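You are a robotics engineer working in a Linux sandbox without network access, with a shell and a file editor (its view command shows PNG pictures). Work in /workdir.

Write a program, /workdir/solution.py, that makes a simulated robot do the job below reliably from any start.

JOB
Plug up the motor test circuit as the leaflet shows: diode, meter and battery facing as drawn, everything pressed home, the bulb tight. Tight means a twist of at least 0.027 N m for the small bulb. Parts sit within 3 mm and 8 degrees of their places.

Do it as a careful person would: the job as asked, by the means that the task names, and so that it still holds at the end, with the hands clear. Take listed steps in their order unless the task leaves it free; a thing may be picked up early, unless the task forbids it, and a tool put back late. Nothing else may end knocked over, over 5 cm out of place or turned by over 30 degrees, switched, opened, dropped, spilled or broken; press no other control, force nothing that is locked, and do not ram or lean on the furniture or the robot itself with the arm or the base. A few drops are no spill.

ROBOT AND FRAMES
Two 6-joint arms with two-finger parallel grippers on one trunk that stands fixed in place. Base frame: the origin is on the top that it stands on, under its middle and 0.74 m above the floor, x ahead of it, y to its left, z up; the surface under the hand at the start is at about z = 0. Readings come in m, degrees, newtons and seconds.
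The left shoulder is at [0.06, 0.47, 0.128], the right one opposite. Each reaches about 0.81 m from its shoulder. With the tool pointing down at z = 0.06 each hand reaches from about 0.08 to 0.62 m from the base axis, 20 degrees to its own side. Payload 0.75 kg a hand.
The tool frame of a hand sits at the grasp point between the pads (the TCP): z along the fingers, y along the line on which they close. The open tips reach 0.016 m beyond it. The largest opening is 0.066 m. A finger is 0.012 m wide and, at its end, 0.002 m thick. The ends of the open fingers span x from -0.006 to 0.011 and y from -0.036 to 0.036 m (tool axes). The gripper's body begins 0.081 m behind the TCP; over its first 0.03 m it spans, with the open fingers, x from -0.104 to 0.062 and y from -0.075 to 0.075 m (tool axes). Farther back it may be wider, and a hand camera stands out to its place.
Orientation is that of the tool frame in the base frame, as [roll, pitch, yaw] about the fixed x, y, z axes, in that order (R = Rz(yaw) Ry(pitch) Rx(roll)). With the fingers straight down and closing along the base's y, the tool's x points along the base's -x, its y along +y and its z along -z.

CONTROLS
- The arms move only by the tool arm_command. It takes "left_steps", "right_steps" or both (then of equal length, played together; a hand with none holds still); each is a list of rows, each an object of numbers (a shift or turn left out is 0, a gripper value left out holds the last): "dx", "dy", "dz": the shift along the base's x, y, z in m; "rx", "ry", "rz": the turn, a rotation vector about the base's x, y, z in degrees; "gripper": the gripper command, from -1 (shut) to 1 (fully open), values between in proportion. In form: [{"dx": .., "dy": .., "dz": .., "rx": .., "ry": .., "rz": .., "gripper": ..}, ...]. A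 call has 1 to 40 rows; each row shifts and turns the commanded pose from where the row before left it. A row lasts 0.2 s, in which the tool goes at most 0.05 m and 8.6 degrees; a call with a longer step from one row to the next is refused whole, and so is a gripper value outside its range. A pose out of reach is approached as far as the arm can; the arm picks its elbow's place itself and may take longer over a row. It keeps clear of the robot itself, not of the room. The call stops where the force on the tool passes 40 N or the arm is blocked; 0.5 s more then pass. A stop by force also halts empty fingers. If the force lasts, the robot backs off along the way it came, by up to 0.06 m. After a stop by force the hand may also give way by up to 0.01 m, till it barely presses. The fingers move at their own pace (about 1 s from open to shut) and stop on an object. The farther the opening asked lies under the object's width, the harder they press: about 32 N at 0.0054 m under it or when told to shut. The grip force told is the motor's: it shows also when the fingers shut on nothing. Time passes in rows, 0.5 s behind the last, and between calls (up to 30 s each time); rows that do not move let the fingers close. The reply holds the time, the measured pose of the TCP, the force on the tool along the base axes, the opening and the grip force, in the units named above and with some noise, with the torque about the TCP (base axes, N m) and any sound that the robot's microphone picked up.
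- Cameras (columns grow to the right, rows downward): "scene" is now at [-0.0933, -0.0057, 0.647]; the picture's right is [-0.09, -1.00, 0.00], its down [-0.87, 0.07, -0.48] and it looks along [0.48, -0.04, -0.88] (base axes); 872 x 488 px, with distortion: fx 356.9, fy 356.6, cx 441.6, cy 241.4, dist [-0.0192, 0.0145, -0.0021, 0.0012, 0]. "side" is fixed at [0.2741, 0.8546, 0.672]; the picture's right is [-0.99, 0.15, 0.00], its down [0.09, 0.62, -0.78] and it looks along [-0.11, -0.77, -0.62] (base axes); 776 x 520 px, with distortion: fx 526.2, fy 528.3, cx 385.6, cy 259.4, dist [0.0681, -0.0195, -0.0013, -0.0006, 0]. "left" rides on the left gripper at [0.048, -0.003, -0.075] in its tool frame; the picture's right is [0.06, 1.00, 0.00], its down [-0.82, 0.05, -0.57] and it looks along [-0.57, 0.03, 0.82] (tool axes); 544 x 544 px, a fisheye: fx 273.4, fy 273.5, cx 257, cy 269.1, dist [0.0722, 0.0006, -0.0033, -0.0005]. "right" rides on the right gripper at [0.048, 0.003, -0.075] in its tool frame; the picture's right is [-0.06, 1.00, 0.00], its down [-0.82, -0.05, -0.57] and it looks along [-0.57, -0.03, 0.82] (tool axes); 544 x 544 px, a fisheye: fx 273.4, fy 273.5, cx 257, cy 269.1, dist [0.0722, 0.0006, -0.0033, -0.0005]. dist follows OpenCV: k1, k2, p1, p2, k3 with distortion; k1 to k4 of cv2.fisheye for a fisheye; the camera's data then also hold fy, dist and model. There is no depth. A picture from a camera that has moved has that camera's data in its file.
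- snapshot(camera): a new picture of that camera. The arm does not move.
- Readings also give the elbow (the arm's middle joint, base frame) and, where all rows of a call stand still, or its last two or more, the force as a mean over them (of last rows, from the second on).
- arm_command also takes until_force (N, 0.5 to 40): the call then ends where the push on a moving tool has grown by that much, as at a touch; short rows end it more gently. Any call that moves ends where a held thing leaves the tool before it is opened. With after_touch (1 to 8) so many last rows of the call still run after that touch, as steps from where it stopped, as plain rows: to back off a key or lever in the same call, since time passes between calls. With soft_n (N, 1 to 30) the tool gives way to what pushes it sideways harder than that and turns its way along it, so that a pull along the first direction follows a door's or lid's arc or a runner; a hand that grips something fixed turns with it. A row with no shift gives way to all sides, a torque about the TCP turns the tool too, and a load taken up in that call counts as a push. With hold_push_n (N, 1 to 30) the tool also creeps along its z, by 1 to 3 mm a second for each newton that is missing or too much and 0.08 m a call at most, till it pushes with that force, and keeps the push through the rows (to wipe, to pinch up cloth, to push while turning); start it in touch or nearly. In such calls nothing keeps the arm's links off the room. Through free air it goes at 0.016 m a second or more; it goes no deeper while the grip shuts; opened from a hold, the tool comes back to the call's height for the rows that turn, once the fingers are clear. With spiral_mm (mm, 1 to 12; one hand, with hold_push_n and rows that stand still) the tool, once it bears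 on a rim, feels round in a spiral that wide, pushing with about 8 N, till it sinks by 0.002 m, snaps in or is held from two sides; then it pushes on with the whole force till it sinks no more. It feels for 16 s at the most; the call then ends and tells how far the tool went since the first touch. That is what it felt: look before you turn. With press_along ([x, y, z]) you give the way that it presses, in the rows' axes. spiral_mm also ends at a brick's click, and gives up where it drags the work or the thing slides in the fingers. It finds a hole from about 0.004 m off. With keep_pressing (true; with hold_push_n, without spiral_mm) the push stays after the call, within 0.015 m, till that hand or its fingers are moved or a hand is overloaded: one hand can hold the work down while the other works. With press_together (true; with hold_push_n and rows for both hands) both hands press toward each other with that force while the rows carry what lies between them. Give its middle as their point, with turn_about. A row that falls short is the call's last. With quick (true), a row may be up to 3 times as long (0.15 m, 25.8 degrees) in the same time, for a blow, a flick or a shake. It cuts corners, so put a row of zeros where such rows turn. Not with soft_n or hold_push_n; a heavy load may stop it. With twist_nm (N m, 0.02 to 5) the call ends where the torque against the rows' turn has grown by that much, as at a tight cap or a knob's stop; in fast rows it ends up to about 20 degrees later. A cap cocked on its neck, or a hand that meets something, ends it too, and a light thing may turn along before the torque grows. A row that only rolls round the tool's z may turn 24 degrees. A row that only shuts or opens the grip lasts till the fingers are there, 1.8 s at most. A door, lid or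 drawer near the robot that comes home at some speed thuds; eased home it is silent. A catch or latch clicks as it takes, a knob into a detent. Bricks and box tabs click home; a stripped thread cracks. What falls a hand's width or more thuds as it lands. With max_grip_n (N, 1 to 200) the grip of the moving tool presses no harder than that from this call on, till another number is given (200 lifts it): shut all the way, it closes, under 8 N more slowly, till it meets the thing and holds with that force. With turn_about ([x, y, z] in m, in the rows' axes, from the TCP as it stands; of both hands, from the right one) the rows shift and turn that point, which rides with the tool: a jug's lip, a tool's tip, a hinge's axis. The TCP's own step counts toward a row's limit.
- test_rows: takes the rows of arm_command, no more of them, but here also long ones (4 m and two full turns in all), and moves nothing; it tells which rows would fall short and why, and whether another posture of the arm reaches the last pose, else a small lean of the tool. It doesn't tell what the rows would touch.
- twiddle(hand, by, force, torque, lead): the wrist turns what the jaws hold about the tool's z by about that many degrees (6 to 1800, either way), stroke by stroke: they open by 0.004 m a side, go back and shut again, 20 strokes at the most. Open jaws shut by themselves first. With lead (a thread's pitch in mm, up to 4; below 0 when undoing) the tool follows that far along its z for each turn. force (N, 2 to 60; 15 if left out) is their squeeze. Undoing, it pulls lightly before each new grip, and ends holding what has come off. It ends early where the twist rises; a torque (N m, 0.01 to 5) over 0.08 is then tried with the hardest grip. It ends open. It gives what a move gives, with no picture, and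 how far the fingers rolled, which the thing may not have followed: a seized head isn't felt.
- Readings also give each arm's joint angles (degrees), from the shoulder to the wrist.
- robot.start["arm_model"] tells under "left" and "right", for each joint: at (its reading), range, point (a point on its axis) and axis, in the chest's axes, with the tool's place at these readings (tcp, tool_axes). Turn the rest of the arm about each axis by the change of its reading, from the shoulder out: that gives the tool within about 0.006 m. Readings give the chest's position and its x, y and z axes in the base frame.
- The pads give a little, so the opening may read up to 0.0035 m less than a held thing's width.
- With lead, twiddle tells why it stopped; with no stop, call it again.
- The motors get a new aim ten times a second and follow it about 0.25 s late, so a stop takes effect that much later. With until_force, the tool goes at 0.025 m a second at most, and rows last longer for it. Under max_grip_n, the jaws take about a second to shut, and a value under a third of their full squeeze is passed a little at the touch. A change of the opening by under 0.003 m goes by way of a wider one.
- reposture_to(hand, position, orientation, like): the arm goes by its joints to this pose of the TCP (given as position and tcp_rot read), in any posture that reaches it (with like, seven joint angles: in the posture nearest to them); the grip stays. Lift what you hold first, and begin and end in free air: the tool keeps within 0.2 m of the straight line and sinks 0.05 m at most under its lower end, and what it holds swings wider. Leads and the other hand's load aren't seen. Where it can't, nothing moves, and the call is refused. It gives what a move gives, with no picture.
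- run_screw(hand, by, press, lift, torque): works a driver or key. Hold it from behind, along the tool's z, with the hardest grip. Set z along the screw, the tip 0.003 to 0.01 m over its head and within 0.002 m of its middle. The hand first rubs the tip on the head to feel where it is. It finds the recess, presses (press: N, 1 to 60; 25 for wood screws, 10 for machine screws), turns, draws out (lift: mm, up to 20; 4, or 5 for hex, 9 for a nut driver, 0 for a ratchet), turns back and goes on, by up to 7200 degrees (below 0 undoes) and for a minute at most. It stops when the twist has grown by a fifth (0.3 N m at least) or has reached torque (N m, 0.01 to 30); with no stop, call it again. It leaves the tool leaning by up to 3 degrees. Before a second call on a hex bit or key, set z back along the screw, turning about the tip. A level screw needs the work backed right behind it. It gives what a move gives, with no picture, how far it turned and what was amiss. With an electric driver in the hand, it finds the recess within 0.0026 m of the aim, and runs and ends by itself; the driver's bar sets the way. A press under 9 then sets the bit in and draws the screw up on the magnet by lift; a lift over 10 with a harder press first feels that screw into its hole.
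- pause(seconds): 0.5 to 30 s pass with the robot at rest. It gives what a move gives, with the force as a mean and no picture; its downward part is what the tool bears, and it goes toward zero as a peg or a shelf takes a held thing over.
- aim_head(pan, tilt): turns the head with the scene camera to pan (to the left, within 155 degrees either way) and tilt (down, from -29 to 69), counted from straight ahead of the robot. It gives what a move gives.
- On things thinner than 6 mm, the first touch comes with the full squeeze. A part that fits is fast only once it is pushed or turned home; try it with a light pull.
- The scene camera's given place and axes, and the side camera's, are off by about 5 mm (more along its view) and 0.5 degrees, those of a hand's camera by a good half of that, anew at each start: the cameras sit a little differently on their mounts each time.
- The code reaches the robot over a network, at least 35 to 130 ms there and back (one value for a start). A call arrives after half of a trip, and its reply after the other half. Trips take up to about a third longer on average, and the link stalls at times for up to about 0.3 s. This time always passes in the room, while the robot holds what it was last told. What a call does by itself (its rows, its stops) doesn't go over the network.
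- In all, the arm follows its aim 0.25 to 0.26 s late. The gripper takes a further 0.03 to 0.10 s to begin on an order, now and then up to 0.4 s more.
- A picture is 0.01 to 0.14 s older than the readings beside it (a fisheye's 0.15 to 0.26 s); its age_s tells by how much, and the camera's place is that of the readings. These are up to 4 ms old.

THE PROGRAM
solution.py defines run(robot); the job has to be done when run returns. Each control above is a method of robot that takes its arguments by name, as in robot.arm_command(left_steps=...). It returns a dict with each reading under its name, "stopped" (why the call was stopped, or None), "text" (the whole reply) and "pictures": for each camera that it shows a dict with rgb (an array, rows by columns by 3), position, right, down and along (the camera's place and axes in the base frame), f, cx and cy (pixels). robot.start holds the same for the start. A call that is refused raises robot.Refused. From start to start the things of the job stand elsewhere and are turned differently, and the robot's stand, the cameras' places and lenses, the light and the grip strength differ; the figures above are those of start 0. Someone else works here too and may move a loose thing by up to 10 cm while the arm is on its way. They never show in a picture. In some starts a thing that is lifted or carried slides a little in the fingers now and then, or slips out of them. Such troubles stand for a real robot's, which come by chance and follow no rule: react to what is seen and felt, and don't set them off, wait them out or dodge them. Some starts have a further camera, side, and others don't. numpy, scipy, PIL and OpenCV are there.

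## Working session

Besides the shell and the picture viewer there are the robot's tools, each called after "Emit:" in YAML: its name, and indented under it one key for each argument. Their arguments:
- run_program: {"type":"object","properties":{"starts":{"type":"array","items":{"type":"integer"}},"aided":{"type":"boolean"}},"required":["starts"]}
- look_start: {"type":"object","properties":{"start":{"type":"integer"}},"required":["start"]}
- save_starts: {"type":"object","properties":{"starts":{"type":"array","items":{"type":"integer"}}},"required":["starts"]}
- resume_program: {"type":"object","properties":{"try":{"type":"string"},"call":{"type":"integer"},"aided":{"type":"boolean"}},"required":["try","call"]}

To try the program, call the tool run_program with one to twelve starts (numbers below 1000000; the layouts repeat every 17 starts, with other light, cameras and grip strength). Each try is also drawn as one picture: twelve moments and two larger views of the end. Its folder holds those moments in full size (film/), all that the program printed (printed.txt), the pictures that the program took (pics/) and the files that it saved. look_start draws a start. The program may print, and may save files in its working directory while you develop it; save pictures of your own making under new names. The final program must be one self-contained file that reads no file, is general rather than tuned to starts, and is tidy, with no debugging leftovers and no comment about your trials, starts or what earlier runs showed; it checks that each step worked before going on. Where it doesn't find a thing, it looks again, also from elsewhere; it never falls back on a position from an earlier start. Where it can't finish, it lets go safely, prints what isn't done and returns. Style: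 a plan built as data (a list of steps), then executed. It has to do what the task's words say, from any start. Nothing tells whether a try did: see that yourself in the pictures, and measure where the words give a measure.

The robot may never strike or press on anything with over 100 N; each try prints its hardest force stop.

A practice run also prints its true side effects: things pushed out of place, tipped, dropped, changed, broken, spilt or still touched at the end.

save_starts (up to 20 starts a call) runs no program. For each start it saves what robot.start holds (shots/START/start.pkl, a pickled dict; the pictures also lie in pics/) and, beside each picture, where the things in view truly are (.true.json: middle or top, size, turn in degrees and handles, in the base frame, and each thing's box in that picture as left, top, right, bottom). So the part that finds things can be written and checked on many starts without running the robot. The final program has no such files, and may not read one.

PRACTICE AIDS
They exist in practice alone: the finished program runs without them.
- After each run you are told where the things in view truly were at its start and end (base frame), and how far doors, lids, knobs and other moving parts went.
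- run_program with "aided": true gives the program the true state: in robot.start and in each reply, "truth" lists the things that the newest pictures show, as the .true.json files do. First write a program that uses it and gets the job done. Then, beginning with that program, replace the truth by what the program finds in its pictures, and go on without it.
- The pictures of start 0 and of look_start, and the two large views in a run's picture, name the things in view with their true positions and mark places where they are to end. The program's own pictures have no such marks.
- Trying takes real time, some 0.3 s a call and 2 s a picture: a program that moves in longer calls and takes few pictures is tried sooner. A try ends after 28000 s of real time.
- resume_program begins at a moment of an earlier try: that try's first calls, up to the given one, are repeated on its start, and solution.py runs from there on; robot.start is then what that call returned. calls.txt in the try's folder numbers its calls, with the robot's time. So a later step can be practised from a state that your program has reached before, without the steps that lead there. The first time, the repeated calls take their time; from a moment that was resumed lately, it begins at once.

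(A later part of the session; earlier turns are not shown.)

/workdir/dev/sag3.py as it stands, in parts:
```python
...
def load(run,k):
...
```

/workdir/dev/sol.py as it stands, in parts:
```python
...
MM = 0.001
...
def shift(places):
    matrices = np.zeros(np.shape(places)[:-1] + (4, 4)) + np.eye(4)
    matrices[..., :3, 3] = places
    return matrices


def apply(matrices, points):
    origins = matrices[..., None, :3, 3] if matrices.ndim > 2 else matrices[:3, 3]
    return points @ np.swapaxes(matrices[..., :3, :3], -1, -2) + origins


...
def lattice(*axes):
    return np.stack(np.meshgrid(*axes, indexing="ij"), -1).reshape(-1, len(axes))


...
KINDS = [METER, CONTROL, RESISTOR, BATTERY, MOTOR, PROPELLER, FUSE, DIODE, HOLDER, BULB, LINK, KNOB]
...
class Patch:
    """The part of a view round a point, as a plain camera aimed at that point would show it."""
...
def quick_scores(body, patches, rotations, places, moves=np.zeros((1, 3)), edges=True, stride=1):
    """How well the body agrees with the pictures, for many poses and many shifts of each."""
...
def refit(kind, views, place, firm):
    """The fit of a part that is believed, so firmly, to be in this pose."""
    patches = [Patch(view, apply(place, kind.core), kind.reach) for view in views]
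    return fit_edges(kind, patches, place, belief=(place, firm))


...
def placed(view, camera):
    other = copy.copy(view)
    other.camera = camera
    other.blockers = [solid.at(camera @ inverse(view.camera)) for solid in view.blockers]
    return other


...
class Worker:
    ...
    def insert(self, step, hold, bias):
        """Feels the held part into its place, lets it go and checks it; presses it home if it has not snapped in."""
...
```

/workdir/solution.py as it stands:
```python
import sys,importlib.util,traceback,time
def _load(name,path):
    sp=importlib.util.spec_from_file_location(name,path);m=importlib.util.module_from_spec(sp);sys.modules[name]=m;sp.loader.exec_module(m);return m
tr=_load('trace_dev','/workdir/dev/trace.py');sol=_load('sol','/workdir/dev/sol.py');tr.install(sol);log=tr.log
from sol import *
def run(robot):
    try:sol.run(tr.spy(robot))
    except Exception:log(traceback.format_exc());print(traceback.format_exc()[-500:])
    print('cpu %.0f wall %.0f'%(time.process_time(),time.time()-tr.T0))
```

```bash
cd /workdir/dev; cat trace.py build.py res.sh; ls
```

```text
"""Dev instrumentation: logs calls and fits of a built solution module."""
import os;os.environ['OPENBLAS_NUM_THREADS']='1'
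import time,pickle,functools,traceback,sys
import numpy as np,cv2
cv2.setNumThreads(1)
np.set_printoptions(suppress=True,linewidth=220,precision=1)
S={'t':0,'n':0,'img':0,'robot':None,'truth':{}}
def log(*a):
    with open('trace.txt','a') as f:print('%3d %5.1f'%(S['n'],S['t']),*a,file=f)
def slim(m,v):
    import copy;w=copy.copy(v);w.rgb=cv2.imencode('.png',v.rgb)[1];return w
def draw(m,kind,place,view,n=260):
    c=m.apply(place,kind.body.middle);p=m.Patch(view,c,kind.body.radius-8e-3);im=(255*np.clip(p.light**.4545*.85,0,1)**.75).astype(np.uint8);f=n/im.shape[0];im=cv2.resize(im,(n,n),interpolation=cv2.INTER_CUBIC)
    o=m.Outline(kind.body,place,p,np.zeros(2),4)
    if len(o.points):
        for (u,v),r in zip((o.start+.5)*f-.5,o.rim):
            if 0<=u<n-1 and 0<=v<n-1:im[int(round(v)),int(round(u))]=(255,0,255) if r else(0,255,255)
    return im
def err(m,a,b,frame=None):
    R=np.eye(3) if frame is None else frame[:3,:3].T
    return '%s %s'%(R@(a-b)[:3,3]*1000,np.degrees(R@m.turn_vector(a@m.inverse(b))))
def show(m,tag,kind,place,views,text=''):
    S['img']+=1;ims=[draw(m,kind,place,v) for v in views];cv2.putText(ims[0],'%d %s %s'%(S['img'],tag,text),(2,12),0,.42,(255,0,0))
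    os.makedirs('f',exist_ok=True);cv2.imwrite('f/%03d.jpg'%S['img'],np.hstack(ims)[:,:,::-1]);return S['img']
T0=time.time()
def checkpoint(m,w,step):
    os.makedirs('c',exist_ok=True);K=m.KINDS.index
    d=dict(n=S['n'],step=m.PLAN.index(step),stand=w.scout.stand,arms=[{k:v for k,v in a.__dict__.items() if k not in('load','grasp')} for a in w.rig.arms],
           loose=[(K(p.kind),p.place,[slim(m,v) for v in p.views]) for p in w.space.loose],seated=[(K(p.kind),p.place) for p in w.space.seated])
    pickle.dump(d,open('c/%03d.pkl'%S['n'],'wb'))
def restore(m,robot,path):
    d=pickle.load(open(path,'rb'));rig=object.__new__(m.Rig);rig.robot=robot;rig.snaps=0;rig.arms=[]
    for a in d['arms']:x=object.__new__(m.Arm);x.__dict__.update(a,load=None,grasp=None);rig.arms.append(x)
    sc=object.__new__(m.Scout);sc.rig,sc.stand,sc.duds,sc.survey=rig,d['stand'],[],None;sc.space=m.Space(rig,sc.stand)
    for a in rig.arms:a.read(robot.start)
    for k,p,V in d['loose']:
        for v in V:v.rgb=cv2.imdecode(v.rgb,1)
        sc.space.loose.append(m.Part(m.KINDS[k],p,V))
    sc.space.seated=[m.Part(m.KINDS[k],p) for k,p in d['seated']];S['n']=d['n'];return m.Worker(rig,sc),d['step']
def spy(robot):
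    class R:
        start=robot.start;Refused=robot.Refused
        def __getattr__(s,n):return getattr(robot,n)
        def snapshot(s,**k):
            r=robot.snapshot(**k);S['truth']=r.get('truth') or [];return r
    return R()
def board():
    T=S['truth'];B=[t for t in T if 'board' in t['name']]
    if B:
        c=np.array(B[0]['centre']);log(' TRUTH board',B[0]['centre'],B[0]['yaw'],*['%s(%d,%d z%d t%d y%d)'%(t['name'].replace(' plug','').split()[-1],*np.round((np.array(t['centre'])-c)[:2]*1000),round(t['foot_top_z'][0]*1000),t['tilt'],t['yaw']) for t in T if t is not B[0] and np.all(np.abs(np.array(t['centre'])-c)[:2]<[.09,.15])])
def install(m):
    def wrap(owner,name):
        def deco(g):
            f=getattr(owner,name);setattr(owner,name,functools.wraps(f)(lambda *a,**k:g(f,*a,**k)))
        return deco
    @wrap(m.Rig,'call')
    def _(f,self,control,**k):
        r=f(self,control,**k);S['t']=r['time'];S['n']+=1;S['reply']=r
        with open('calls.pkl','ab') as g:pickle.dump((control,k,{a:b for a,b in r.items() if a not in('pictures','text','arm_model')}),g)
        extra=[l for l in r['text'].split('\n') if not l.startswith(('left_','right_','time','chest','head','truth')) and 'allow a turn' not in l and 'stops so far' not in l and l.strip()]
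        if extra or r['stopped']:log('   !',control,[e[:200] for e in extra])
        return r
    @wrap(m.Rig,'look')
    def _(f,self,arm,*a,**k):
        v=f(self,arm,*a,**k);S['n']+=1;S['view']=v;return v
    @wrap(m.Scout,'head_view')
    def _(f,*a,**k):
        v=f(*a,**k);S['n']+=1;return v
    @wrap(m.Rig,'follow')
    def _(f,self,arm,c):
        f(self,arm,c);log('  follow',arm.hand,len(c),'q',np.degrees(arm.q).round(),'err',err(m,arm.tool,arm.tool_at(c[-1])))
    @wrap(m.Rig,'glide')
    def _(f,self,arm,g,*a,**k):
        d=m.distance(arm.tool,g);f(self,arm,g,*a,**k);log('  glide',arm.hand,'%.0f'%(d*1000),'err',err(m,arm.tool,g),'dq',np.round(np.degrees(arm.q-arm.joints_for(g)),2).tolist())
    @wrap(m.Rig,'bear_down')
    def _(f,self,arm,push,*a,**k):
        T=arm.tool;n=self.snaps;r=f(self,arm,push,*a,**k);log('  bear',arm.hand,push,k,'snap' if self.snaps>n else '-','went',err(m,arm.tool,T),'open %.1f'%(arm.opening*1000),'part z %.1f'%(1000*(arm.tool@arm.load.place)[2,3]) if arm.load else 'tool %s'%(arm.tool[:3,3]*1000));return r
    @wrap(m.Rig,'wind')
    def _(f,self,arm,*a,**k):
        r=f(self,arm,*a,**k);log('  wind %.0f'%np.degrees(r[0]),r[1],'Tz',S['reply'][arm.hand+'_wrist_torque'][2]);return r
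    for nm in('spread','shut'):
        @wrap(m.Rig,nm)
        def _(f,self,arm,o,nm=nm):
            T={x:x.tool for x in self.arms};f(self,arm,o);log('  '+nm,arm.hand,'%.1f -> %.1f'%(o*(1000 if o<1 else 1),arm.opening*1000),arm.squeeze,'moved',*[(x.tool-T[x])[:3,3]*1000 for x in self.arms])
    def keep(name,o):
        os.makedirs('d',exist_ok=True);pickle.dump(o,open('d/%03d_%s.pkl'%(S['img'],name),'wb'))
    @wrap(m,'search_pose')
    def _(f,kind,views,point,*a,**k):
        t=time.process_time();b=f(kind,views,point,*a,**k);i=show(m,'search',kind,b.place,views,'%d %.2f'%(max(b.score,-999),b.share))
        log(' search #%d'%i,kind.name,'at',m.apply(b.place,kind.core)*1000,'tilt %.0f'%np.degrees(np.arccos(np.clip(b.place[2,2],-1,1))),'score %.0f share %.2f'%(b.score,b.share),'cpu %.1f'%(time.process_time()-t))
        keep('search',(kind.name,[slim(m,v) for v in views],point,b.place));return b
    @wrap(m,'refit')
    def _(f,kind,views,place,firm,*a,**k):
        b=f(kind,views,place,firm,*a,**k);i=show(m,'refit',kind,b.place,views,'%d %.2f'%(max(b.score,-999),b.share))
        log(' refit #%d'%i,kind.name,'moved',err(m,b.place@m.shift(kind.core),place@m.shift(kind.core)),'score %.0f share %.2f len %.0f'%(b.score,b.share,b.length))
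        keep('refit',(kind.name,[slim(m,v) for v in views],place,firm,b.place));return b
    @wrap(m,'search_grip')
    def _(f,kind,view,tool,place,*a,**k):
        b=f(kind,view,tool,place,*a,**k);i=show(m,'grip',kind,b.place,[view],'%d %.2f'%(max(b.score,-999),b.share))
        log(' inhand #%d'%i,kind.name,'moved(tool)',err(m,b.place@m.shift(kind.core),place@m.shift(kind.core),tool),'score %.0f share %.2f len %.0f'%(b.score,b.share,b.length))
        keep('grip',(kind.name,[slim(m,view)],tool,place,b.place));return b
    @wrap(m.Survey,'leads')
    def _(f,self,kind,*a,**k):
        t=time.process_time();r=f(self,kind,*a,**k);log(' leads',kind.name,len(r),*['(%.0f,%.0f):%.0f'%(p[0]*1000,p[1]*1000,s) for p,s in sorted(r,key=lambda x:-x[1])[:6]],'cpu %.1f'%(time.process_time()-t));return r
    @wrap(m.Worker,'carry_out')
    def _(f,self,step):
        log('=====',step.action.__name__,step.kind.name,step.row,step.column,'cpu %.0f wall %.0f'%(time.process_time(),time.time()-T0));checkpoint(m,self,step);f(self,step);board()
    @wrap(m,'cheapest_route')
    def _(f,kind,arms,a,b,*x,**k):
        c,route=f(kind,arms,a,b,*x,**k)
        log(' route',kind.name,len(a),len(b),'cost %.1f'%c,' '.join('%s/w%d/l%d/c%.1f+%.1f/g%.1f'%(h.arm.hand[0],h.grasp.width*1000+.5,np.degrees(np.arccos(-h.tool[2,2]*.99999)),h.grasp.cost,h.cost,h.gape*1000) for h in route or []));return c,route
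    @wrap(m,'registered')
    def _(f,view,*a,**k):
        r=f(view,*a,**k);c=r[1].mean(0) if len(r[1]) else np.zeros(3);log('  registered',len(r[1]),(m.apply(r[0].camera@m.inverse(view.camera),c)-c)*1000);return r
    old=m.Setback.__init__
    def init(self,*a):old(self,*a);log('SETBACK',*a)
    m.Setback.__init__=init
import glob,sys
src=''.join(open(f).read() for f in sorted(glob.glob('/workdir/dev/src/*.py'))).rstrip()+'\n'
open('/workdir/dev/sol.py','w').write(src)
if len(sys.argv)>1:open('/workdir/solution.py','w').write(src)
# res.sh RUN CALL COUNT [FIRST]
cd /workdir/dev; python3 build.py; sed "s/RUN/$1/; s/CALL/$(printf %03d $2)/; s/COUNT/$3/; s/FIRST/${4:-i}/" res.tpl > ../solution.py
__pycache__
basic.py
bd0.py
boot.py
build.py
cal0.py
cal1.py
calls.py
cam0.py
crops.py
dbg.py
dec.py
dec2.py
drv.py
ds.py
ev1.py
evcal.py
evcal2.py
evcal3.py
evgrip.py
evplan.py
evreach.py
evsv.py
evsv2.py
full.py
head.txt
idle.py
ins.py
kin.py
res.sh
res.tpl
resid.py
sag.py
sag2.py
sag3.py
sag4.py
sheet.py
slid.py
sol.py
src
src_old1
src_old2
stiff.py
sv.py
t1.py
t2.py
t3.py
t4.py
t5.py
t6.py
tips.py
trace.py
tru.py
x.py
x2.py
x3.py
```

```bash
cd /workdir/dev; cat full.py res.tpl; echo ----; cat evgrip.py; echo ----; cat dbg.py; echo ---; cat evplan.py; echo ---; cat ins.py tru.py; ls ../runs | tail -20; df -h /workdir | tail -1
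```

```text
import sys,importlib.util,traceback,time
def _load(name,path):
    sp=importlib.util.spec_from_file_location(name,path);m=importlib.util.module_from_spec(sp);sys.modules[name]=m;sp.loader.exec_module(m);return m
tr=_load('trace_dev','/workdir/dev/trace.py');sol=_load('sol','/workdir/dev/sol.py');tr.install(sol);log=tr.log
from sol import *
def run(robot):
    try:sol.run(tr.spy(robot))
    except Exception:log(traceback.format_exc());print(traceback.format_exc()[-500:])
    print('cpu %.0f wall %.0f'%(time.process_time(),time.time()-tr.T0))
import sys,importlib.util,traceback,time
def _load(name,path):
    sp=importlib.util.spec_from_file_location(name,path);m=importlib.util.module_from_spec(sp);sys.modules[name]=m;sp.loader.exec_module(m);return m
tr=_load('trace_dev','/workdir/dev/trace.py');sol=_load('sol','/workdir/dev/sol.py');tr.install(sol);log=tr.log
from sol import *
def run(robot):
    try:
        w,i=tr.restore(sol,tr.spy(robot),'/workdir/runs/RUN/c/CALL.pkl')
        for step in sol.PLAN[FIRST:][:COUNT]:w.carry_out(step)
    except Exception:log(traceback.format_exc());print(traceback.format_exc()[-500:])
    print('cpu %.0f wall %.0f'%(time.process_time(),time.time()-tr.T0))
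----
import os;os.environ['OPENBLAS_NUM_THREADS']='1'
import sys,pickle,numpy as np,glob
sys.path.insert(0,'/workdir/dev');import sol;from sol import *
np.set_printoptions(suppress=True,linewidth=200,precision=1,sign=' ',floatmode='fixed')
K={k.name:k for k in KINDS};rng=np.random.default_rng(0);out=[]
def mv(kind,a,b,tool):
    R=tool[:3,:3].T;return np.r_[R@(apply(a,kind.core)-apply(b,kind.core))*1000,np.degrees(R@turn_vector(a@inverse(b)))]
for run in sys.argv[2:]:
  for p in sorted(glob.glob(f'/workdir/runs/{run}/d/*_grip.pkl')):
    kn,V,tool,place,est=pickle.load(open(p,'rb'));kind=K[kn];v=V[0];v.rgb=cv2.imdecode(v.rgb,1)
    patches=[Patch(v,apply(place,kind.core),kind.reach+8*MM)];tight=firmness(tool,(1.5,1,1.5),(1.5,.7,1.5))
    h0=fit_edges(kind,patches,place,belief=(place,tight));h1=search_grip(kind,v,tool,place);S=[]
    pivot=tool@shift(TIP-6*MM*Z)
    for d,a in((3,0),(0,10),(6,0),(3,20)):
        u=rng.uniform(0,2*np.pi);P=pivot@shift(d*MM*np.array([np.cos(u),0,np.sin(u)]))@about(Y,a*DEG*rng.choice([-1,1]))@inverse(pivot)@h0.place
        f=fit_edges(kind,patches,P,belief=(P,tight));m=mv(kind,f.place,h0.place,tool);S.append((f.score,f.share,np.linalg.norm(m[:3]),m[4]))
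    out.append((p,kn,h0.score,h0.share,mv(kind,h0.place,place,tool),h1.score,h1.share,mv(kind,h1.place,place,tool),S))
pickle.dump(out,open(sys.argv[1],'wb'))
----
from ds import *
class R:pass
def setup(k):
    st=pickle.load(open(f'/workdir/shots/{k}/start.pkl','rb'));O=pickle.load(open(f'/workdir/data/s{k}.pkl','rb'))[0]['O']
    r=R();r.start=st;rig=Rig(r);stand=shift([-O[0,3],-O[1,3],0])
    for a in rig.arms:a.base=stand;a.q=a.aim=a.joints_for(parking(a))
    return rig,Space(rig,stand)
if __name__=='__main__':
  for k in(0,1):
    rig,sp=setup(k)
    for arm in rig.arms:
      for (i,j) in((0,0),(0,3),(1,1),(2,0),(2,3)):
        for yaw in(0,90):
            T=shift(SOCKETS[i,j]+.06*Z)@about(Z,arm.side*yaw*DEG)@DOWN
            if not np.isfinite(arm.strain(T)):continue
            q=arm.joints_for(T);busy=joined([hand_solid(.03).at(shift(-d*Z)@T) for d in(0,.02,.04)]+[LIMB.at(arm.base@arm.links(q)[1])]);t=time.process_time()
            w=rig.other(arm);W=sp.watchpoint(w,SOCKETS[i,j]+.015*Z,busy)
            print(k,arm.hand,i,j,yaw,None if W is None else((W@w.eye)[:3,3]-SOCKETS[i,j],W[:3,2],W[:3,0]),'%.2f'%(time.process_time()-t))
---
from dbg import *
from multiprocessing import Pool
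FITS=pickle.load(open('/workdir/data/fits.pkl','rb'))
NAME={k.name:k for k in KIND.values()}
def one(k):
    rig,sp=setup(k);sp.loose=[Part(NAME[f['name']],squared_up(NAME[f['name']],f['place'])) for f in FITS if f['k']==k];out=[]
    for step in PLAN:
        kind=step.kind;P=sp.lying(kind)
        if P:
            p=min(P,key=lambda p:abs(p.core[1]-step.seats[0,1,3]));t0=time.process_time();G=grasps_of(kind);t1=time.process_time()
            a=bench_holds(rig.arms,G,[p.place],sp.obstacles([p]));b=step.holds(rig.arms,G,sp);t2=time.process_time()
            c,route=cheapest_route(kind,rig.arms,a,b,sp.skyline());t3=time.process_time()
            s='%2d %-13s a%4d b%4d tilt%4d cost %.1f t %.1f %.1f %.1f '%(k,kind.name,len(a),len(b),np.degrees(np.arccos(np.clip(p.place[2,2],-1,1))),c,t1-t0,t2-t1,t3-t2)
            if route:s+=' '.join('%s/w%d/l%d/c%.1f+%.1f'%(h.arm.hand[0],h.grasp.width*1000+.5,np.degrees(np.arccos(-h.tool[2,2]*.99999)),h.grasp.cost,h.cost) for h in route)
            else:s+=str(p.core*1000)
            out.append(s);sp.loose.remove(p)
        sp.seated.append(Part(kind,step.seats[0]))
    return out
if __name__=='__main__':
    for o in Pool(2).imap(one,eval(sys.argv[1])):print('\n'.join(o))
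---
import sys,pickle,numpy as np,re
# ins.py RUN... : truth of the held part just before and after each spiral
for run in sys.argv[1:]:
    f=open(f'/workdir/runs/{run}/calls.pkl','rb');C=[]
    while True:
        try:C.append(pickle.load(f))
        except EOFError:break
    tr=open(f'/workdir/runs/{run}/trace.txt').read().split('\n');print('---',run)
    steps=[(float(l.split()[1]),l.split()) for l in tr if '=====' in l];B=None
    for i,(c,k,r) in enumerate(C):
        b=[t for t in r.get('truth') or [] if 'board' in t['name']]
        if b:B=np.array(b[0]['centre'])
        if 'spiral_mm' in k:
            w=[s for t,s in steps if t<r['time']-.1][-1];j=w.index('cpu');name=w[j-3];row,col=int(w[j-2]),int(w[j-1])
            S=B[:2]+np.array([56-56*row,108-72*col])/1000;out=[]
            for rr in(C[i-1][2],r):
                P=[t for t in rr.get('truth') or [] if name in t['name'] and ('holder' in t['name'])==(name=='holder') and ('knob' in t['name'])==(name=='knob')]
                if P:
                    t=min(P,key=lambda t:np.linalg.norm(t['centre'][:2]-S));out.append('(%2d,%2d z%3d t%2d y%3d)'%(*np.round((t['centre'][:2]-S)*1000),round(t['foot_top_z'][0]*1000),t['tilt'],(t['yaw']+180)%180-90))
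            L=[l for l in tr if l and abs(float(l.split()[1])-r['time'])<40 and float(l.split()[1])<r['time']]
            reg=[l for l in L if 'registered' in l];ih=[l for l in L if 'inhand' in l]
            print('%4d %-9s'%(r['time'],name),*out,'%4.1fs'%(r['time']-C[i-1][2]['time']),r.get('heard','-'),'reg',reg[-1].split('registered')[1].strip() if reg else '',re.sub(r'\s+',' ',ih[-1].split('moved(tool)')[1].split('len')[0]) if ih else '')
import sys,pickle,numpy as np
# tru.py RUN name first last : truth of parts near the board per call
np.set_printoptions(suppress=True,linewidth=200,precision=1)
run,name,a,b=sys.argv[1],sys.argv[2],float(sys.argv[3]),float(sys.argv[4])
C=np.zeros(3);f=open(f'/workdir/runs/{run}/calls.pkl','rb')
while True:
    try:c,k,r=pickle.load(f)
    except EOFError:break
    if a<=r['time']<=b and r.get('truth'):
        T=r['truth'];B=[t for t in T if 'board' in t['name']]
        if B:C=np.array(B[0]['centre'])
        print('%.1f'%r['time'],c,{x:y for x,y in k.items() if 'steps' not in x},*['(%d,%d z%d t%d y%d)'%(*np.round((np.array(t['centre'])-C)[:2]*1000),round(t['foot_top_z'][0]*1000),t['tilt'],t['yaw']) for t in T if name in t['name']])
012_start18
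012_start19
012_start20
012_start21
012_start22
012_start23
012_start24
012_start25
013_start1
013_start2
014_start1
015_start1
016_start1
017_start1
018_start1
019_start1
020_start1
020_start2
020_start3
020_start4
/dev/vda        252G  5.1G   77G   7% /
```

```bash
cd /workdir; cat > dev/evpass.py <<'E'
import os;os.environ['OPENBLAS_NUM_THREADS']='1'
import sys,pickle,numpy as np,glob,time
sys.path.insert(0,'/workdir/dev');import sol;from sol import *
import trace as _t
import importlib.util
sp=importlib.util.spec_from_file_location('tr','/workdir/dev/trace.py');tr=importlib.util.module_from_spec(sp);sp.loader.exec_module(tr)
np.set_printoptions(suppress=True,linewidth=200,precision=1,sign=' ',floatmode='fixed')
K={k.name:k for k in KINDS}
for run in sys.argv[1:]:
  for p in sorted(glob.glob(f'/workdir/runs/{run}/d/*_refit.pkl')):
    kn,V,place,firm,est=pickle.load(open(p,'rb'));kind=K[kn]
    if len(V)!=2 or place[2,3]<.12:continue
    for v in V:v.rgb=cv2.imdecode(v.rgb,1)
    own,view=V
    f0=refit(kind,V,place,firm)
    patch=Patch(view,apply(place,kind.core),kind.reach);steps=np.arange(-9,10)*MM
    moves=lattice(steps,steps,[0])@patch.frame[:3,:3].T
    sc=quick_scores(kind.body,[patch],place[None,:3,:3],place[None,:3,3],moves)[0]
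    mv=moves[sc.argmax()]
    f1=refit(kind,[placed(own,shift(mv)@own.camera),view],shift(mv)@place,firm)
    d=lambda f:(apply(f.place,kind.core)-apply(place,kind.core))@patch.frame[:3,:3]*1000
    print(run[-6:],p[-13:-10],'%-9s'%kn[:9],'dist %3d'%(1000*np.linalg.norm(view.eye-place[:3,3])),d(f0),'%4d %.2f'%(f0.score,f0.share),'| mv',(mv@patch.frame[:3,:3]*1000)[:2],'%d/%d'%(sc.max(),sc[len(sc)//2]),d(f1),'%4d %.2f'%(f1.score,f1.share))
E
cd dev; python3 build.py; python3 evpass.py 020_start1 020_start2 020_start3 020_start4
```

```text
start1 025 link      dist 158 [-0.6  1.3 -1.5]  193 0.94 | mv [-1.0  1.0] 160/111 [-0.9  1.3 -1.4]  201 0.95
start1 026 link      dist 128 [-1.3  2.4 -1.5]  198 0.95 | mv [-2.0  3.0] 188/61 [-1.8  2.6 -0.8]  221 0.97
start1 034 link      dist 157 [ 1.8  2.4 -1.8]  145 0.90 | mv [ 2.0  3.0] 148/19 [ 1.8  2.6 -1.0]  160 0.93
start1 035 link      dist 130 [ 1.8  2.9 -1.4]  120 0.80 | mv [ 3.0  4.0] 154/26 [ 1.9  3.8 -1.5]  172 0.94
start1 048 link      dist 136 [-1.6  0.1 -0.2]  195 0.91 | mv [-2.0 -0.0] 132/79 [-1.7  0.1 -0.5]  200 0.89
start1 049 link      dist 108 [-1.1  1.0 -2.6]  194 0.95 | mv [-2.0  1.0] 123/63 [-1.6  1.0 -2.0]  200 0.93
start1 052 link      dist 165 [ 0.1 -0.7 -0.3]  108 0.83 | mv [-0.0 -1.0] 154/134 [ 0.1 -0.8 -0.3]  111 0.83
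start1 053 link      dist 134 [ 0.5 -0.9 -0.4]  107 0.85 | mv [ 1.0 -1.0] 160/118 [ 0.6 -1.0 -0.3]  110 0.85
start2 030 link      dist 139 [ 0.8 -3.1 -0.9]  119 0.90 | mv [ 1.0 -3.0] 121/-27 [ 0.9 -3.3 -0.1]  124 0.90
start2 031 link      dist 113 [ 1.1 -3.4 -1.7]  112 0.87 | mv [ 1.0 -4.0] 151/-19 [ 1.0 -3.9 -0.3]  135 0.90
start2 034 link      dist 160 [-1.9  1.9 -1.3]  132 0.87 | mv [-2.0  4.0] 132/-13 [-2.1  2.1 -1.6]  133 0.83
start2 035 link      dist 134 [-2.0  2.0 -1.5]  128 0.87 | mv [-3.0  1.0] 144/-14 [-2.3  2.0 -1.3]  140 0.87
start2 043 link      dist 163 [-2.4 -1.9  0.6]  227 0.85 | mv [-3.0 -2.0] 221/41 [-2.6 -2.2 -2.2]  231 0.90
start2 044 link      dist 134 [-2.7 -2.2 -0.9]  237 0.92 | mv [-3.0 -1.0] 212/-21 [-2.9 -2.3 -2.6]  246 0.95
start2 052 link      dist 158 [ 0.7  2.8 -0.9]  164 0.94 | mv [ 1.0  4.0] 223/85 [ 0.9  2.9 -0.9]  166 0.93
start2 053 link      dist 133 [ 0.8  2.9 -1.4]  177 0.94 | mv [ 1.0  4.0] 227/83 [ 1.0  2.9 -1.2]  183 0.95
start2 061 link      dist 157 [-0.8  0.6 -0.1]  211 0.95 | mv [-1.0  1.0] 197/114 [-1.1  0.6  0.2]  225 0.95
start2 062 link      dist 131 [-0.8  0.9  0.5]  215 0.97 | mv [-1.0  1.0] 207/131 [-1.2  1.0  0.9]  220 0.97
start2 079 resistor  dist 158 [ 0.7 -1.5 -2.3]  286 0.95 | mv [ 1.0 -2.0] 277/196 [ 0.8 -1.6 -2.5]  283 0.95
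start2 080 resistor  dist 137 [ 0.9 -1.1 -2.9]  281 0.94 | mv [ 1.0 -1.0] 242/120 [ 1.0 -1.1 -3.0]  278 0.94
start2 097 bulb hold dist 160 [-3.6 -0.2  2.5]  202 0.88 | mv [-4.0 -0.0] 213/-4 [-3.9 -0.2  0.9]  230 0.86
start2 098 bulb hold dist 130 [-1.0 -1.5  0.3]  106 0.65 | mv [-6.0 -1.0] 245/-59 [-5.8 -1.0  1.2]  238 0.87
start2 115 speed con dist 157 [ 2.1 -2.2 -1.4]  257 0.93 | mv [ 3.0 -2.0] 251/-43 [ 2.6 -2.2 -2.2]  296 0.96
start2 116 speed con dist 131 [ 2.0 -2.1 -2.0]  252 0.94 | mv [ 3.0 -2.0] 215/-2 [ 2.5 -2.1 -2.3]  295 0.97
start2 134 motor     dist 155 [-0.6  1.5  1.1]  224 0.90 | mv [-1.0  1.0] 103/83 [-1.0  1.5  0.7]  236 0.90
start2 135 motor     dist 131 [-0.7  1.8  1.5]  223 0.92 | mv [-1.0  3.0] 86/49 [-1.2  1.6  1.4]  214 0.90
start3 025 link      dist 162 [-0.2 -2.2 -2.2]  208 0.89 | mv [-1.0 -3.0] 189/140 [-0.5 -2.4 -2.4]  226 0.92
start3 026 link      dist 136 [-0.2 -2.0 -1.6]  233 0.91 | mv [-1.0 -3.0] 190/153 [-0.5 -2.1 -2.3]  236 0.94
start3 029 link      dist 143 [-2.2 -0.9 -0.2]  145 0.87 | mv [-2.0 -1.0] 187/32 [-2.3 -0.9 -0.5]  153 0.87
start3 030 link      dist 112 [-2.7 -1.0 -0.1]  132 0.86 | mv [-3.0 -1.0] 176/3 [-2.8 -1.1 -0.4]  147 0.86
start3 033 link      dist 152 [-1.1 -0.6 -0.8]  168 0.93 | mv [-1.0 -1.0] 143/91 [-1.2 -0.6 -0.8]  168 0.93
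start3 034 link      dist 121 [-1.8 -0.4  0.7]  149 0.91 | mv [-2.0 -1.0] 114/24 [-2.0 -0.4  0.3]  148 0.91
start3 042 link      dist 155 [-1.1 -0.6 -0.4]  219 0.93 | mv [-2.0 -1.0] 207/112 [-1.4 -0.6  0.8]  223 0.92
start3 043 link      dist 129 [-1.3 -0.9 -0.2]  212 0.92 | mv [-2.0 -1.0] 199/69 [-1.6 -1.0  0.9]  223 0.92
start3 051 link      dist 163 [-0.7  1.2 -0.1]  260 0.96 | mv [-1.0  1.0] 202/158 [-0.7  1.3 -0.9]  255 0.96
start3 052 link      dist 136 [-0.9  1.9 -0.5]  268 0.96 | mv [-1.0  2.0] 207/127 [-0.9  2.2 -1.4]  268 0.98
start3 060 link      dist 158 [ 2.3 -3.0 -0.3]   80 0.78 | mv [-5.0 -0.0] 135/-15 [-4.5 -2.0  0.7]  125 0.86
start3 061 link      dist 130 [ 2.4 -3.2 -0.8]   82 0.79 | mv [-5.0 -3.0] 113/-56 [-4.5 -2.4  1.3]  120 0.91
start3 064 link      dist 160 [ 2.4  0.2 -0.5]  149 0.89 | mv [ 3.0  1.0] 104/-34 [ 2.7  0.2 -0.4]  163 0.89
start3 065 link      dist 132 [ 3.1 -0.1 -0.9]  136 0.91 | mv [ 4.0 -3.0] 117/-67 [ 3.5 -0.7  0.3]  147 0.89
start3 075 diode     dist 161 [-0.6 -3.1 -2.7]  216 0.78 | mv [-1.0 -5.0] 185/71 [-1.0 -3.2 -1.8]  225 0.79
start3 076 diode     dist 134 [-0.5 -2.9 -3.6]  215 0.80 | mv [-1.0 -6.0] 185/92 [-1.0 -3.3 -1.7]  208 0.78
start3 081 diode     dist 136 [-1.2 -0.0  0.7]  266 0.94 | mv [-1.0  0.0] 246/210 [-1.2 -0.0  0.6]  279 0.93
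start3 082 diode     dist 107 [-1.9  0.9  0.4]  259 0.94 | mv [-2.0  1.0] 241/123 [-1.9  0.9  0.3]  279 0.93
start3 087 diode     dist 161 [ 1.8 -0.4 -0.4]  272 0.93 | mv [ 3.0  0.0] 261/69 [ 2.1 -0.4 -0.0]  285 0.93
start3 088 diode     dist 131 [ 1.8 -0.6 -0.5]  251 0.92 | mv [ 3.0 -0.0] 238/44 [ 2.1 -0.6 -0.1]  272 0.93
start3 099 resistor  dist 162 [-0.9 -1.1 -1.9]  270 0.92 | mv [-1.0 -1.0] 247/133 [-1.1 -1.2 -1.3]  281 0.92
start3 100 resistor  dist 133 [-0.4 -0.7 -2.4]  271 0.93 | mv [-1.0 -1.0] 253/234 [-0.6 -0.8 -2.0]  275 0.92
start3 116 bulb hold dist 160 [ 0.4  0.4 -2.1]  153 0.92 | mv [ 0.0  0.0] 164/164 [ 0.4  0.4 -2.1]  153 0.92
start3 117 bulb hold dist 133 [-0.0  0.3 -1.3]  146 0.90 | mv [ 0.0  0.0] 157/157 [-0.0  0.3 -1.3]  146 0.90
start3 139 fuse      dist 158 [ 1.8  0.8  0.7]  258 0.93 | mv [ 2.0  1.0] 330/120 [ 2.1  0.9 -0.2]  249 0.92
start3 140 fuse      dist 129 [ 2.3  1.0  1.3]  264 0.94 | mv [ 3.0  1.0] 264/52 [ 2.6  1.1  0.4]  253 0.94
start4 027 link      dist 158 [-1.4 -0.3  0.7]  221 0.98 | mv [-2.0  0.0] 243/126 [-1.7 -0.2 -0.3]  226 0.96
start4 028 link      dist 126 [-1.1 -0.2 -0.5]  208 0.95 | mv [-2.0  0.0] 213/111 [-1.4 -0.2 -1.1]  204 0.94
start4 036 link      dist 159 [-1.0 -0.3 -0.2]  236 0.92 | mv [-1.0 -0.0] 222/165 [-1.1 -0.3 -0.5]  233 0.92
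start4 037 link      dist 133 [-1.3 -0.2 -1.4]  229 0.91 | mv [-1.0 -0.0] 200/142 [-1.4 -0.2 -1.9]  226 0.91
start4 059 diode     dist 156 [-0.0  1.5 -1.0]  291 0.93 | mv [-0.0  2.0] 380/279 [ 0.1  1.6 -1.0]  285 0.92
start4 060 diode     dist 132 [ 0.2  1.8 -0.5]  293 0.91 | mv [-0.0  2.0] 344/227 [ 0.1  1.8 -0.6]  290 0.93
start4 071 resistor  dist 157 [-2.1 -2.3 -0.4]  257 0.87 | mv [-3.0 -3.0] 262/-62 [-2.7 -2.5  0.6]  273 0.91
start4 072 resistor  dist 133 [-2.2 -2.3 -0.5]  273 0.89 | mv [-3.0 -3.0] 266/-55 [-2.7 -2.4  0.1]  287 0.93
start4 088 bulb hold dist 155 [-0.4  1.1 -0.3]  193 0.89 | mv [-0.0  1.0] 185/154 [-0.3  1.1 -0.4]  198 0.89
start4 089 bulb hold dist 131 [-0.0  1.5 -0.3]  191 0.89 | mv [ 0.0  2.0] 177/123 [ 0.1  1.6 -0.4]  198 0.90
start4 141 battery   dist 167 [-1.0 -0.2 -2.3]  336 0.77 | mv [-1.0 -0.0] 447/317 [-1.2 -0.2 -1.4]  335 0.77
start4 142 battery   dist 140 [-0.8  0.2 -0.7]  366 0.78 | mv [-1.0  1.0] 432/286 [-1.0  0.5  0.2]  391 0.80
```

```bash
cd /workdir; grep -h "bear" runs/020_start*/trace.txt | cut -c1-170 | awk '{$1="";print}' | head -90
```

```text
 285.5 bear left 22 {'spiral_mm': 3} snap went [ 1.9 -2.4 -14.9] [-2.2 -1. 0.3] open 12.9 part z 36.2
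 336.1 ! arm_command ['the right tool went since the first touch: [0.0001, 0.0002, -0.0058]', 'heard: snap', 'stops so far: 1, the hardest at 40 N', 'stopped in row
 336.1 bear right 22 {'spiral_mm': 3} snap went [ -0.6 0.4 -14.3] [ 0.5 -0.5 0.1] open 30.9 part z 36.7
 364.5 ! arm_command ['the right tool went since the first touch: [0.0002, 0.0005, -0.0062]', 'heard: snap', 'stops so far: 1, the hardest at 40 N', 'stopped in row
 364.5 bear right 22 {'spiral_mm': 3} snap went [ 0.8 1.9 -14.3] [ 0.3 -0.4 -0.4] open 12.7 part z 36.1
 460.8 bear left 22 {'spiral_mm': 3} - went [ 0.2 -0.2 -3.8] [-1.4 -0.9 -0.8] open 30.8 part z 47.5
 486.9 bear left 22 {'spiral_mm': 3} - went [ 1.5 -2.4 -6.7] [-3.7 -1.3 0.6] open 30.8 part z 47.4
 512.4 bear left 22 {'spiral_mm': 3} - went [ 0.2 1.4 -2.5] [-3.4 -1.1 -1.7] open 30.8 part z 47.3
 537.4 bear left 22 {'spiral_mm': 3} - went [ 0.8 1.1 -4.7] [-1. -0.4 -1.1] open 30.8 part z 46.7
 562.5 bear left 22 {'spiral_mm': 3} - went [-0.3 0.9 -2.3] [-3.3 -1.6 -0.6] open 30.8 part z 46.6
 589.1 bear left 22 {'spiral_mm': 3} - went [ 0.6 0.5 -6.7] [-0.9 -1.1 0. ] open 30.8 part z 46.6
 612.2 bear left 22 {'spiral_mm': 3} - went [-0.3 -0.4 -5.6] [-1.3 -1. -1.1] open 30.8 part z 47.0
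 640.8 bear left 22 {'spiral_mm': 3} - went [ 0.9 -5.7 -4.4] [-3.9 -1.4 -0.2] open 30.8 part z 47.0
 666.5 bear left 22 {'spiral_mm': 3} - went [-0.2 -0.1 -6.2] [-3.6 -1.3 -0.3] open 30.8 part z 46.9
 680.3 bear left 2 {} - went [ 0.1 0.3 -8.9] [-0.1 -0. -0. ] open 30.8 part z 15.7
 360.7 ! arm_command ['the right tool went since the first touch: [-0.0006, -0.0036, -0.0141]', 'heard: snap', 'stopped in row 1 (right hand): it sank and bears aga
 360.7 bear right 22 {'spiral_mm': 3} snap went [ -0.1 -3.2 -16. ] [ 1.4 -0.8 -0.3] open 12.7 part z 35.5
 420.8 ! arm_command ['the right tool went since the first touch: [0.0007, 0.001, -0.0066]', 'heard: snap', 'stopped in row 1 (right hand): it sank and bears again,
 420.8 bear right 22 {'spiral_mm': 3} snap went [ 2.1 1.4 -14.5] [ 1.3 -0.6 -0.4] open 12.7 part z 36.3
 480.3 ! arm_command ['the left tool went since the first touch: [-0.0002, 0.0002, -0.0122]', 'heard: snap', 'stopped in row 1 (left hand): it sank and bears again,
 480.3 bear left 22 {'spiral_mm': 3} snap went [ -0.3 -0.4 -13.2] [-1.1 -0.3 0.2] open 12.7 part z 37.0
 551.6 bear right 22 {'spiral_mm': 3} - went [ 4.1 7.1 -3. ] [ 3.6 -1.7 0.8] open 12.7 part z 50.2
 561.9 ! arm_command ['the right tool went since the first touch: [0.0001, 0.0002, -0.0061]', 'heard: snap', 'stopped in row 1 (right hand): it sank and bears again
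 561.9 bear right 22 {'spiral_mm': 3} snap went [ -1. 0.3 -14.8] [ 0.5 -0.5 -0.4] open 12.7 part z 36.4
 611.7 ! arm_command ['the right tool went since the first touch: [-0.0041, -0.0004, -0.0145]', 'heard: snap', 'stopped in row 1 (right hand): it sank and bears aga
 611.7 bear right 22 {'spiral_mm': 3} snap went [ -2.3 1.5 -16.4] [ 1.2 -1.5 1.1] open 34.8 part z 34.8
 671.5 ! arm_command ['the left tool went since the first touch: [-0.0016, 0.0043, -0.0144]', 'heard: snap', 'stopped in row 1 (left hand): it sank and bears again,
 671.5 bear left 22 {'spiral_mm': 3} snap went [ -0.3 1.8 -16.1] [-2.4 -0.7 0.2] open 18.7 part z 35.4
 703.9 ! arm_command ['the left tool went since the first touch: [0.0011, -0.0002, -0.0047]', 'heard: snap', 'stopped in row 1 (left hand): it sank and bears again,
 703.9 bear left 22 {'spiral_mm': 3} snap went [ -0. 0.2 -15.4] [-1.8 -2. -0.1] open 44.9 part z 36.1
 823.4 ! arm_command ['the right tool went since the first touch: [0.001, -0.0036, -0.0149]', 'heard: snap', 'stopped in row 1 (right hand): it sank and bears again
 823.4 bear right 22 {'spiral_mm': 3} snap went [ 0.1 -3.4 -16.7] [ 4.3 -1.7 -0.6] open 19.0 part z 34.6
 868.9 ! arm_command ['the left tool went since the first touch: [-0.0012, -0.0013, -0.0059]', 'stopped in row 1 (left hand): it sank and bears again, or is held fr
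 868.9 bear left 5 {'spiral_mm': 3} - went [ -1.5 -1.2 -10.7] [-2.2 -0.5 0.1] open 13.9 part z 63.2
 900.1 bear left 1.5 {'twist_nm': 0.06} - went [ 0.8 -0.6 -2.5] [-1. -0.4 40.5] open 13.9 tool [ 0.3 33.1 77.8]
 928.7 bear left 1.5 {'twist_nm': 0.06} - went [ 0.6 -0.2 -2.5] [-1.2 0.2 40.5] open 13.9 tool [ 0.5 33. 78.5]
 959.5 bear left 1.5 {'twist_nm': 0.06} - went [ 0.2 0.4 -2.5] [-0.7 -0.2 95.8] open 14.2 tool [-0.5 33.2 75.9]
 979.9 bear left 1.5 {'twist_nm': 0.06} - went [ 0. -0.1 0. ] [ -0.1 0. -12.6] open 13.9 tool [-1.1 32.4 78. ]
 994.5 bear left 22 {} - went [ 1.1 -1.8 -6.9] [-1.5 -0.6 0.2] open 25.7 tool [ 4. 32.9 66.8]
 1053.0 ! arm_command ['the left tool went since the first touch: [-0.0027, 0.0004, -0.0144]', 'heard: snap', 'stopped in row 1 (left hand): it sank and bears again
 1053.0 bear left 22 {'spiral_mm': 3} snap went [ -2.2 -0.5 -14.4] [-1.5 -0. -0.2] open 28.8 part z 36.4
 1089.1 ! arm_command ['the left tool went since the first touch: [-0.0039, 0.003, -0.0136]', 'heard: snap', 'stopped in row 1 (left hand): it sank and bears again,
 1089.1 bear left 22 {'spiral_mm': 3} snap went [ -2.3 1.3 -17.2] [-1.9 -0.7 -0. ] open 34.8 part z 34.8
 1129.2 ! arm_command ['the right tool went since the first touch: [-0.0016, -0.0003, -0.0106]', 'heard: snap', 'stopped in row 1 (right hand): it sank and bears ag
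 1129.2 bear right 22 {'spiral_mm': 3} snap went [ -1.9 0.2 -15.6] [ 0.4 -0.2 0. ] open 20.6 part z 55.2
 1188.1 ! arm_command ['the left tool went since the first touch: [-0.0005, 0.0001, -0.0135]', 'heard: snap', 'stopped in row 1 (left hand): it sank and bears again
 1188.1 bear left 22 {'spiral_mm': 3} snap went [ -0.4 -0.3 -17.1] [-1.8 -0.5 -0.3] open 33.1 part z 34.5
 1227.7 bear right 15 {'spiral_mm': 3} - went [-3.2 10.5 -9.7] [ 3.7 -2.2 0.4] open 0.0 part z 95.5
 326.7 ! arm_command ['the left tool went since the first touch: [-0.0011, 0.0001, -0.013]', 'heard: snap', 'stopped in row 1 (left hand): it sank and bears again,
 326.7 bear left 22 {'spiral_mm': 3} snap went [ -1.9 -1.1 -14.9] [-3.4 -1.3 -0.1] open 12.9 part z 36.8
 395.9 ! arm_command ['the left tool went since the first touch: [-0.004, 0.002, -0.0144]', 'heard: snap', 'stopped in row 1 (left hand): it sank and bears again, o
 395.9 bear left 22 {'spiral_mm': 3} snap went [ -4.4 1.8 -14.7] [ 0.5 -0.3 0.1] open 12.9 part z 36.4
 450.3 ! arm_command ['the left tool went since the first touch: [-0.0006, -0.0014, -0.0128]', 'stopped in row 1 (left hand): it sank and bears again, or is held fr
 450.3 bear left 22 {'spiral_mm': 3} - went [ 0.2 -1.3 -15.4] [-0.8 0. -0.1] open 12.9 part z 36.6
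 473.9 bear right 22 {} snap went [ 0.4 2.1 -5.8] [ 1.3 -0.9 -0.2] open 14.4 tool [ -2.4 -105.1 74.3]
 558.5 ! arm_command ['the right tool went since the first touch: [0.0, -0.0002, -0.0089]', 'heard: snap', 'stopped in row 1 (right hand): it sank and bears again,
 558.5 bear right 22 {'spiral_mm': 3} snap went [ 0.2 -1.3 -15.1] [ 0.4 -0.1 -0.2] open 12.9 part z 37.1
 663.9 ! arm_command ['the left tool went since the first touch: [-0.0025, 0.0027, -0.0143]', 'heard: snap', 'stopped in row 1 (left hand): it sank and bears again,
 663.9 bear left 22 {'spiral_mm': 3} snap went [ -1.9 2.3 -17.6] [-2. -0.8 0.4] open 18.6 part z 34.8
 729.4 ! arm_command ['the left tool went since the first touch: [-0.0026, 0.003, -0.0143]', 'heard: snap', 'stopped in row 1 (left hand): it sank and bears again,
 729.4 bear left 22 {'spiral_mm': 3} snap went [ -2. 2.3 -15.6] [-2.3 -1.4 0.3] open 19.0 part z 35.3
 764.7 ! arm_command ['the left tool went since the first touch: [-0.0029, 0.0012, -0.0123]', 'stopped in row 1 (left hand): it sank and bears again, or is held fro
 764.7 bear left 22 {'spiral_mm': 3} - went [ -3.2 1.3 -13.5] [-2.4 -2.8 0.5] open 44.8 part z 37.8
 778.3 bear left 22 {} snap went [-0.2 -1.7 -4.7] [-2.4 -2.3 -0.1] open 22.8 tool [ 57.5 106.2 77.5]
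 838.8 ! arm_command ['the right tool went since the first touch: [-0.0006, -0.005, -0.0139]', 'stopped in row 1 (right hand): it sank and bears again, or is held f
 838.8 bear right 22 {'spiral_mm': 3} - went [ 1.9 -1.2 -15.3] [ 4.9 -2. 1. ] open 18.6 part z 37.3
 858.9 bear left 22 {} snap went [ 0.1 -0. -5.5] [-0.9 -0.6 0.2] open 25.5 tool [-1.2 35.2 66.6]
 896.2 ! arm_command ['the left tool went since the first touch: [-0.0003, 0.0003, -0.005]', 'stopped in row 1 (left hand): it sank and bears again, or is held from
 896.2 bear left 5 {'spiral_mm': 3} - went [ 0.7 -0.6 -5.5] [-0.3 0.6 -0.3] open 14.1 part z 67.4
 926.2 bear left 1.5 {'twist_nm': 0.06} - went [-0.3 -0.5 -2.2] [-1.3 0.1 40.6] open 14.1 tool [ 0.5 33.3 78.2]
 959.2 bear left 1.5 {'twist_nm': 0.06} - went [-0.6 -0.5 -2.5] [-0.8 -0.3 40.4] open 14.1 tool [ 0. 33.2 77.7]
 988.6 bear left 1.5 {'twist_nm': 0.06} - went [-0.7 -0.8 -2.4] [-0.4 0.6 99. ] open 14.1 tool [-0.2 32.6 79.2]
 1007.5 bear left 1.5 {'twist_nm': 0.06} - went [-0.1 -0.4 0. ] [-0. -0.2 -4.9] open 14.1 tool [ 0.4 33.1 79.6]
 1025.3 bear left 22 {} - went [ 0.5 0.1 -5.8] [-1.1 -0.5 0.1] open 25.5 tool [-0.7 34.4 66.6]
 1065.4 ! arm_command ['the right tool went since the first touch: [0.0023, -0.0041, -0.0139]', 'heard: snap', 'stopped in row 1 (right hand): it sank and bears aga
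 1065.4 bear right 22 {'spiral_mm': 3} snap went [ 2.3 -4.4 -16.4] [ 1.5 -0.6 0.1] open 35.0 part z 36.4
 1142.0 bear right 22 {'spiral_mm': 3} - went [ -2.9 2.9 -20.7] [ 1.1 -1.1 1.3] open 35.0 part z 30.3
 1199.7 ! arm_command ['the left tool went since the first touch: [-0.004, 0.0013, -0.0138]', 'heard: snap', 'stopped in row 1 (left hand): it sank and bears again,
 1199.7 bear left 22 {'spiral_mm': 3} snap went [ -3.6 0.7 -14. ] [-1.2 -2.2 -0.7] open 35.0 part z 38.0
 320.8 ! arm_command ['the right tool went since the first touch: [0.0, 0.0, -0.0061]', 'heard: snap', 'stopped in row 1 (right hand): it sank and bears again, or i
 320.8 bear right 22 {'spiral_mm': 3} snap went [ 0.9 -1. -15.5] [ 0.6 -0.6 -0.2] open 12.8 part z 36.1
 382.6 ! arm_command ['the right tool went since the first touch: [-0.0007, -0.0048, -0.015]', 'heard: snap', 'stopped in row 1 (right hand): it sank and bears agai
 382.6 bear right 22 {'spiral_mm': 3} snap went [ 0.7 -2.4 -17.1] [ 2.6 -0.7 -0.1] open 12.8 part z 34.9
 422.5 ! arm_command ['the right tool went since the first touch: [-0.0013, -0.0029, -0.0139]', 'heard: snap', 'stopped in row 1 (right hand): it sank and bears aga
 422.5 bear right 22 {'spiral_mm': 3} snap went [ -1. -2.6 -17.3] [ 1.3 -1. 0.3] open 30.9 part z 34.4
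 457.3 ! arm_command ['the right tool went since the first touch: [-0.0015, -0.0041, -0.0141]', 'heard: snap', 'stopped in row 1 (right hand): it sank and bears aga
 457.3 bear right 22 {'spiral_mm': 3} snap went [ -1.4 -1.9 -15.8] [ 1.2 -1. 0.2] open 30.7 part z 35.8
 522.2 bear left 22 {'spiral_mm': 3} - went [ 1.5 -2.6 -13.5] [ 1.3 0.7 -0.6] open 18.9 part z 38.0
 542.7 bear right 22 {} snap went [-0.3 2.9 -6.7] [ 1.5 -0.7 0. ] open 16.5 tool [ 52.3 -32. 74.7]
 596.3 ! arm_command ['the left tool went since the first touch: [-0.0008, 0.0031, -0.0144]', 'heard: snap', 'stops so far: 1, the hardest at 40 N', 'stopped in row
```

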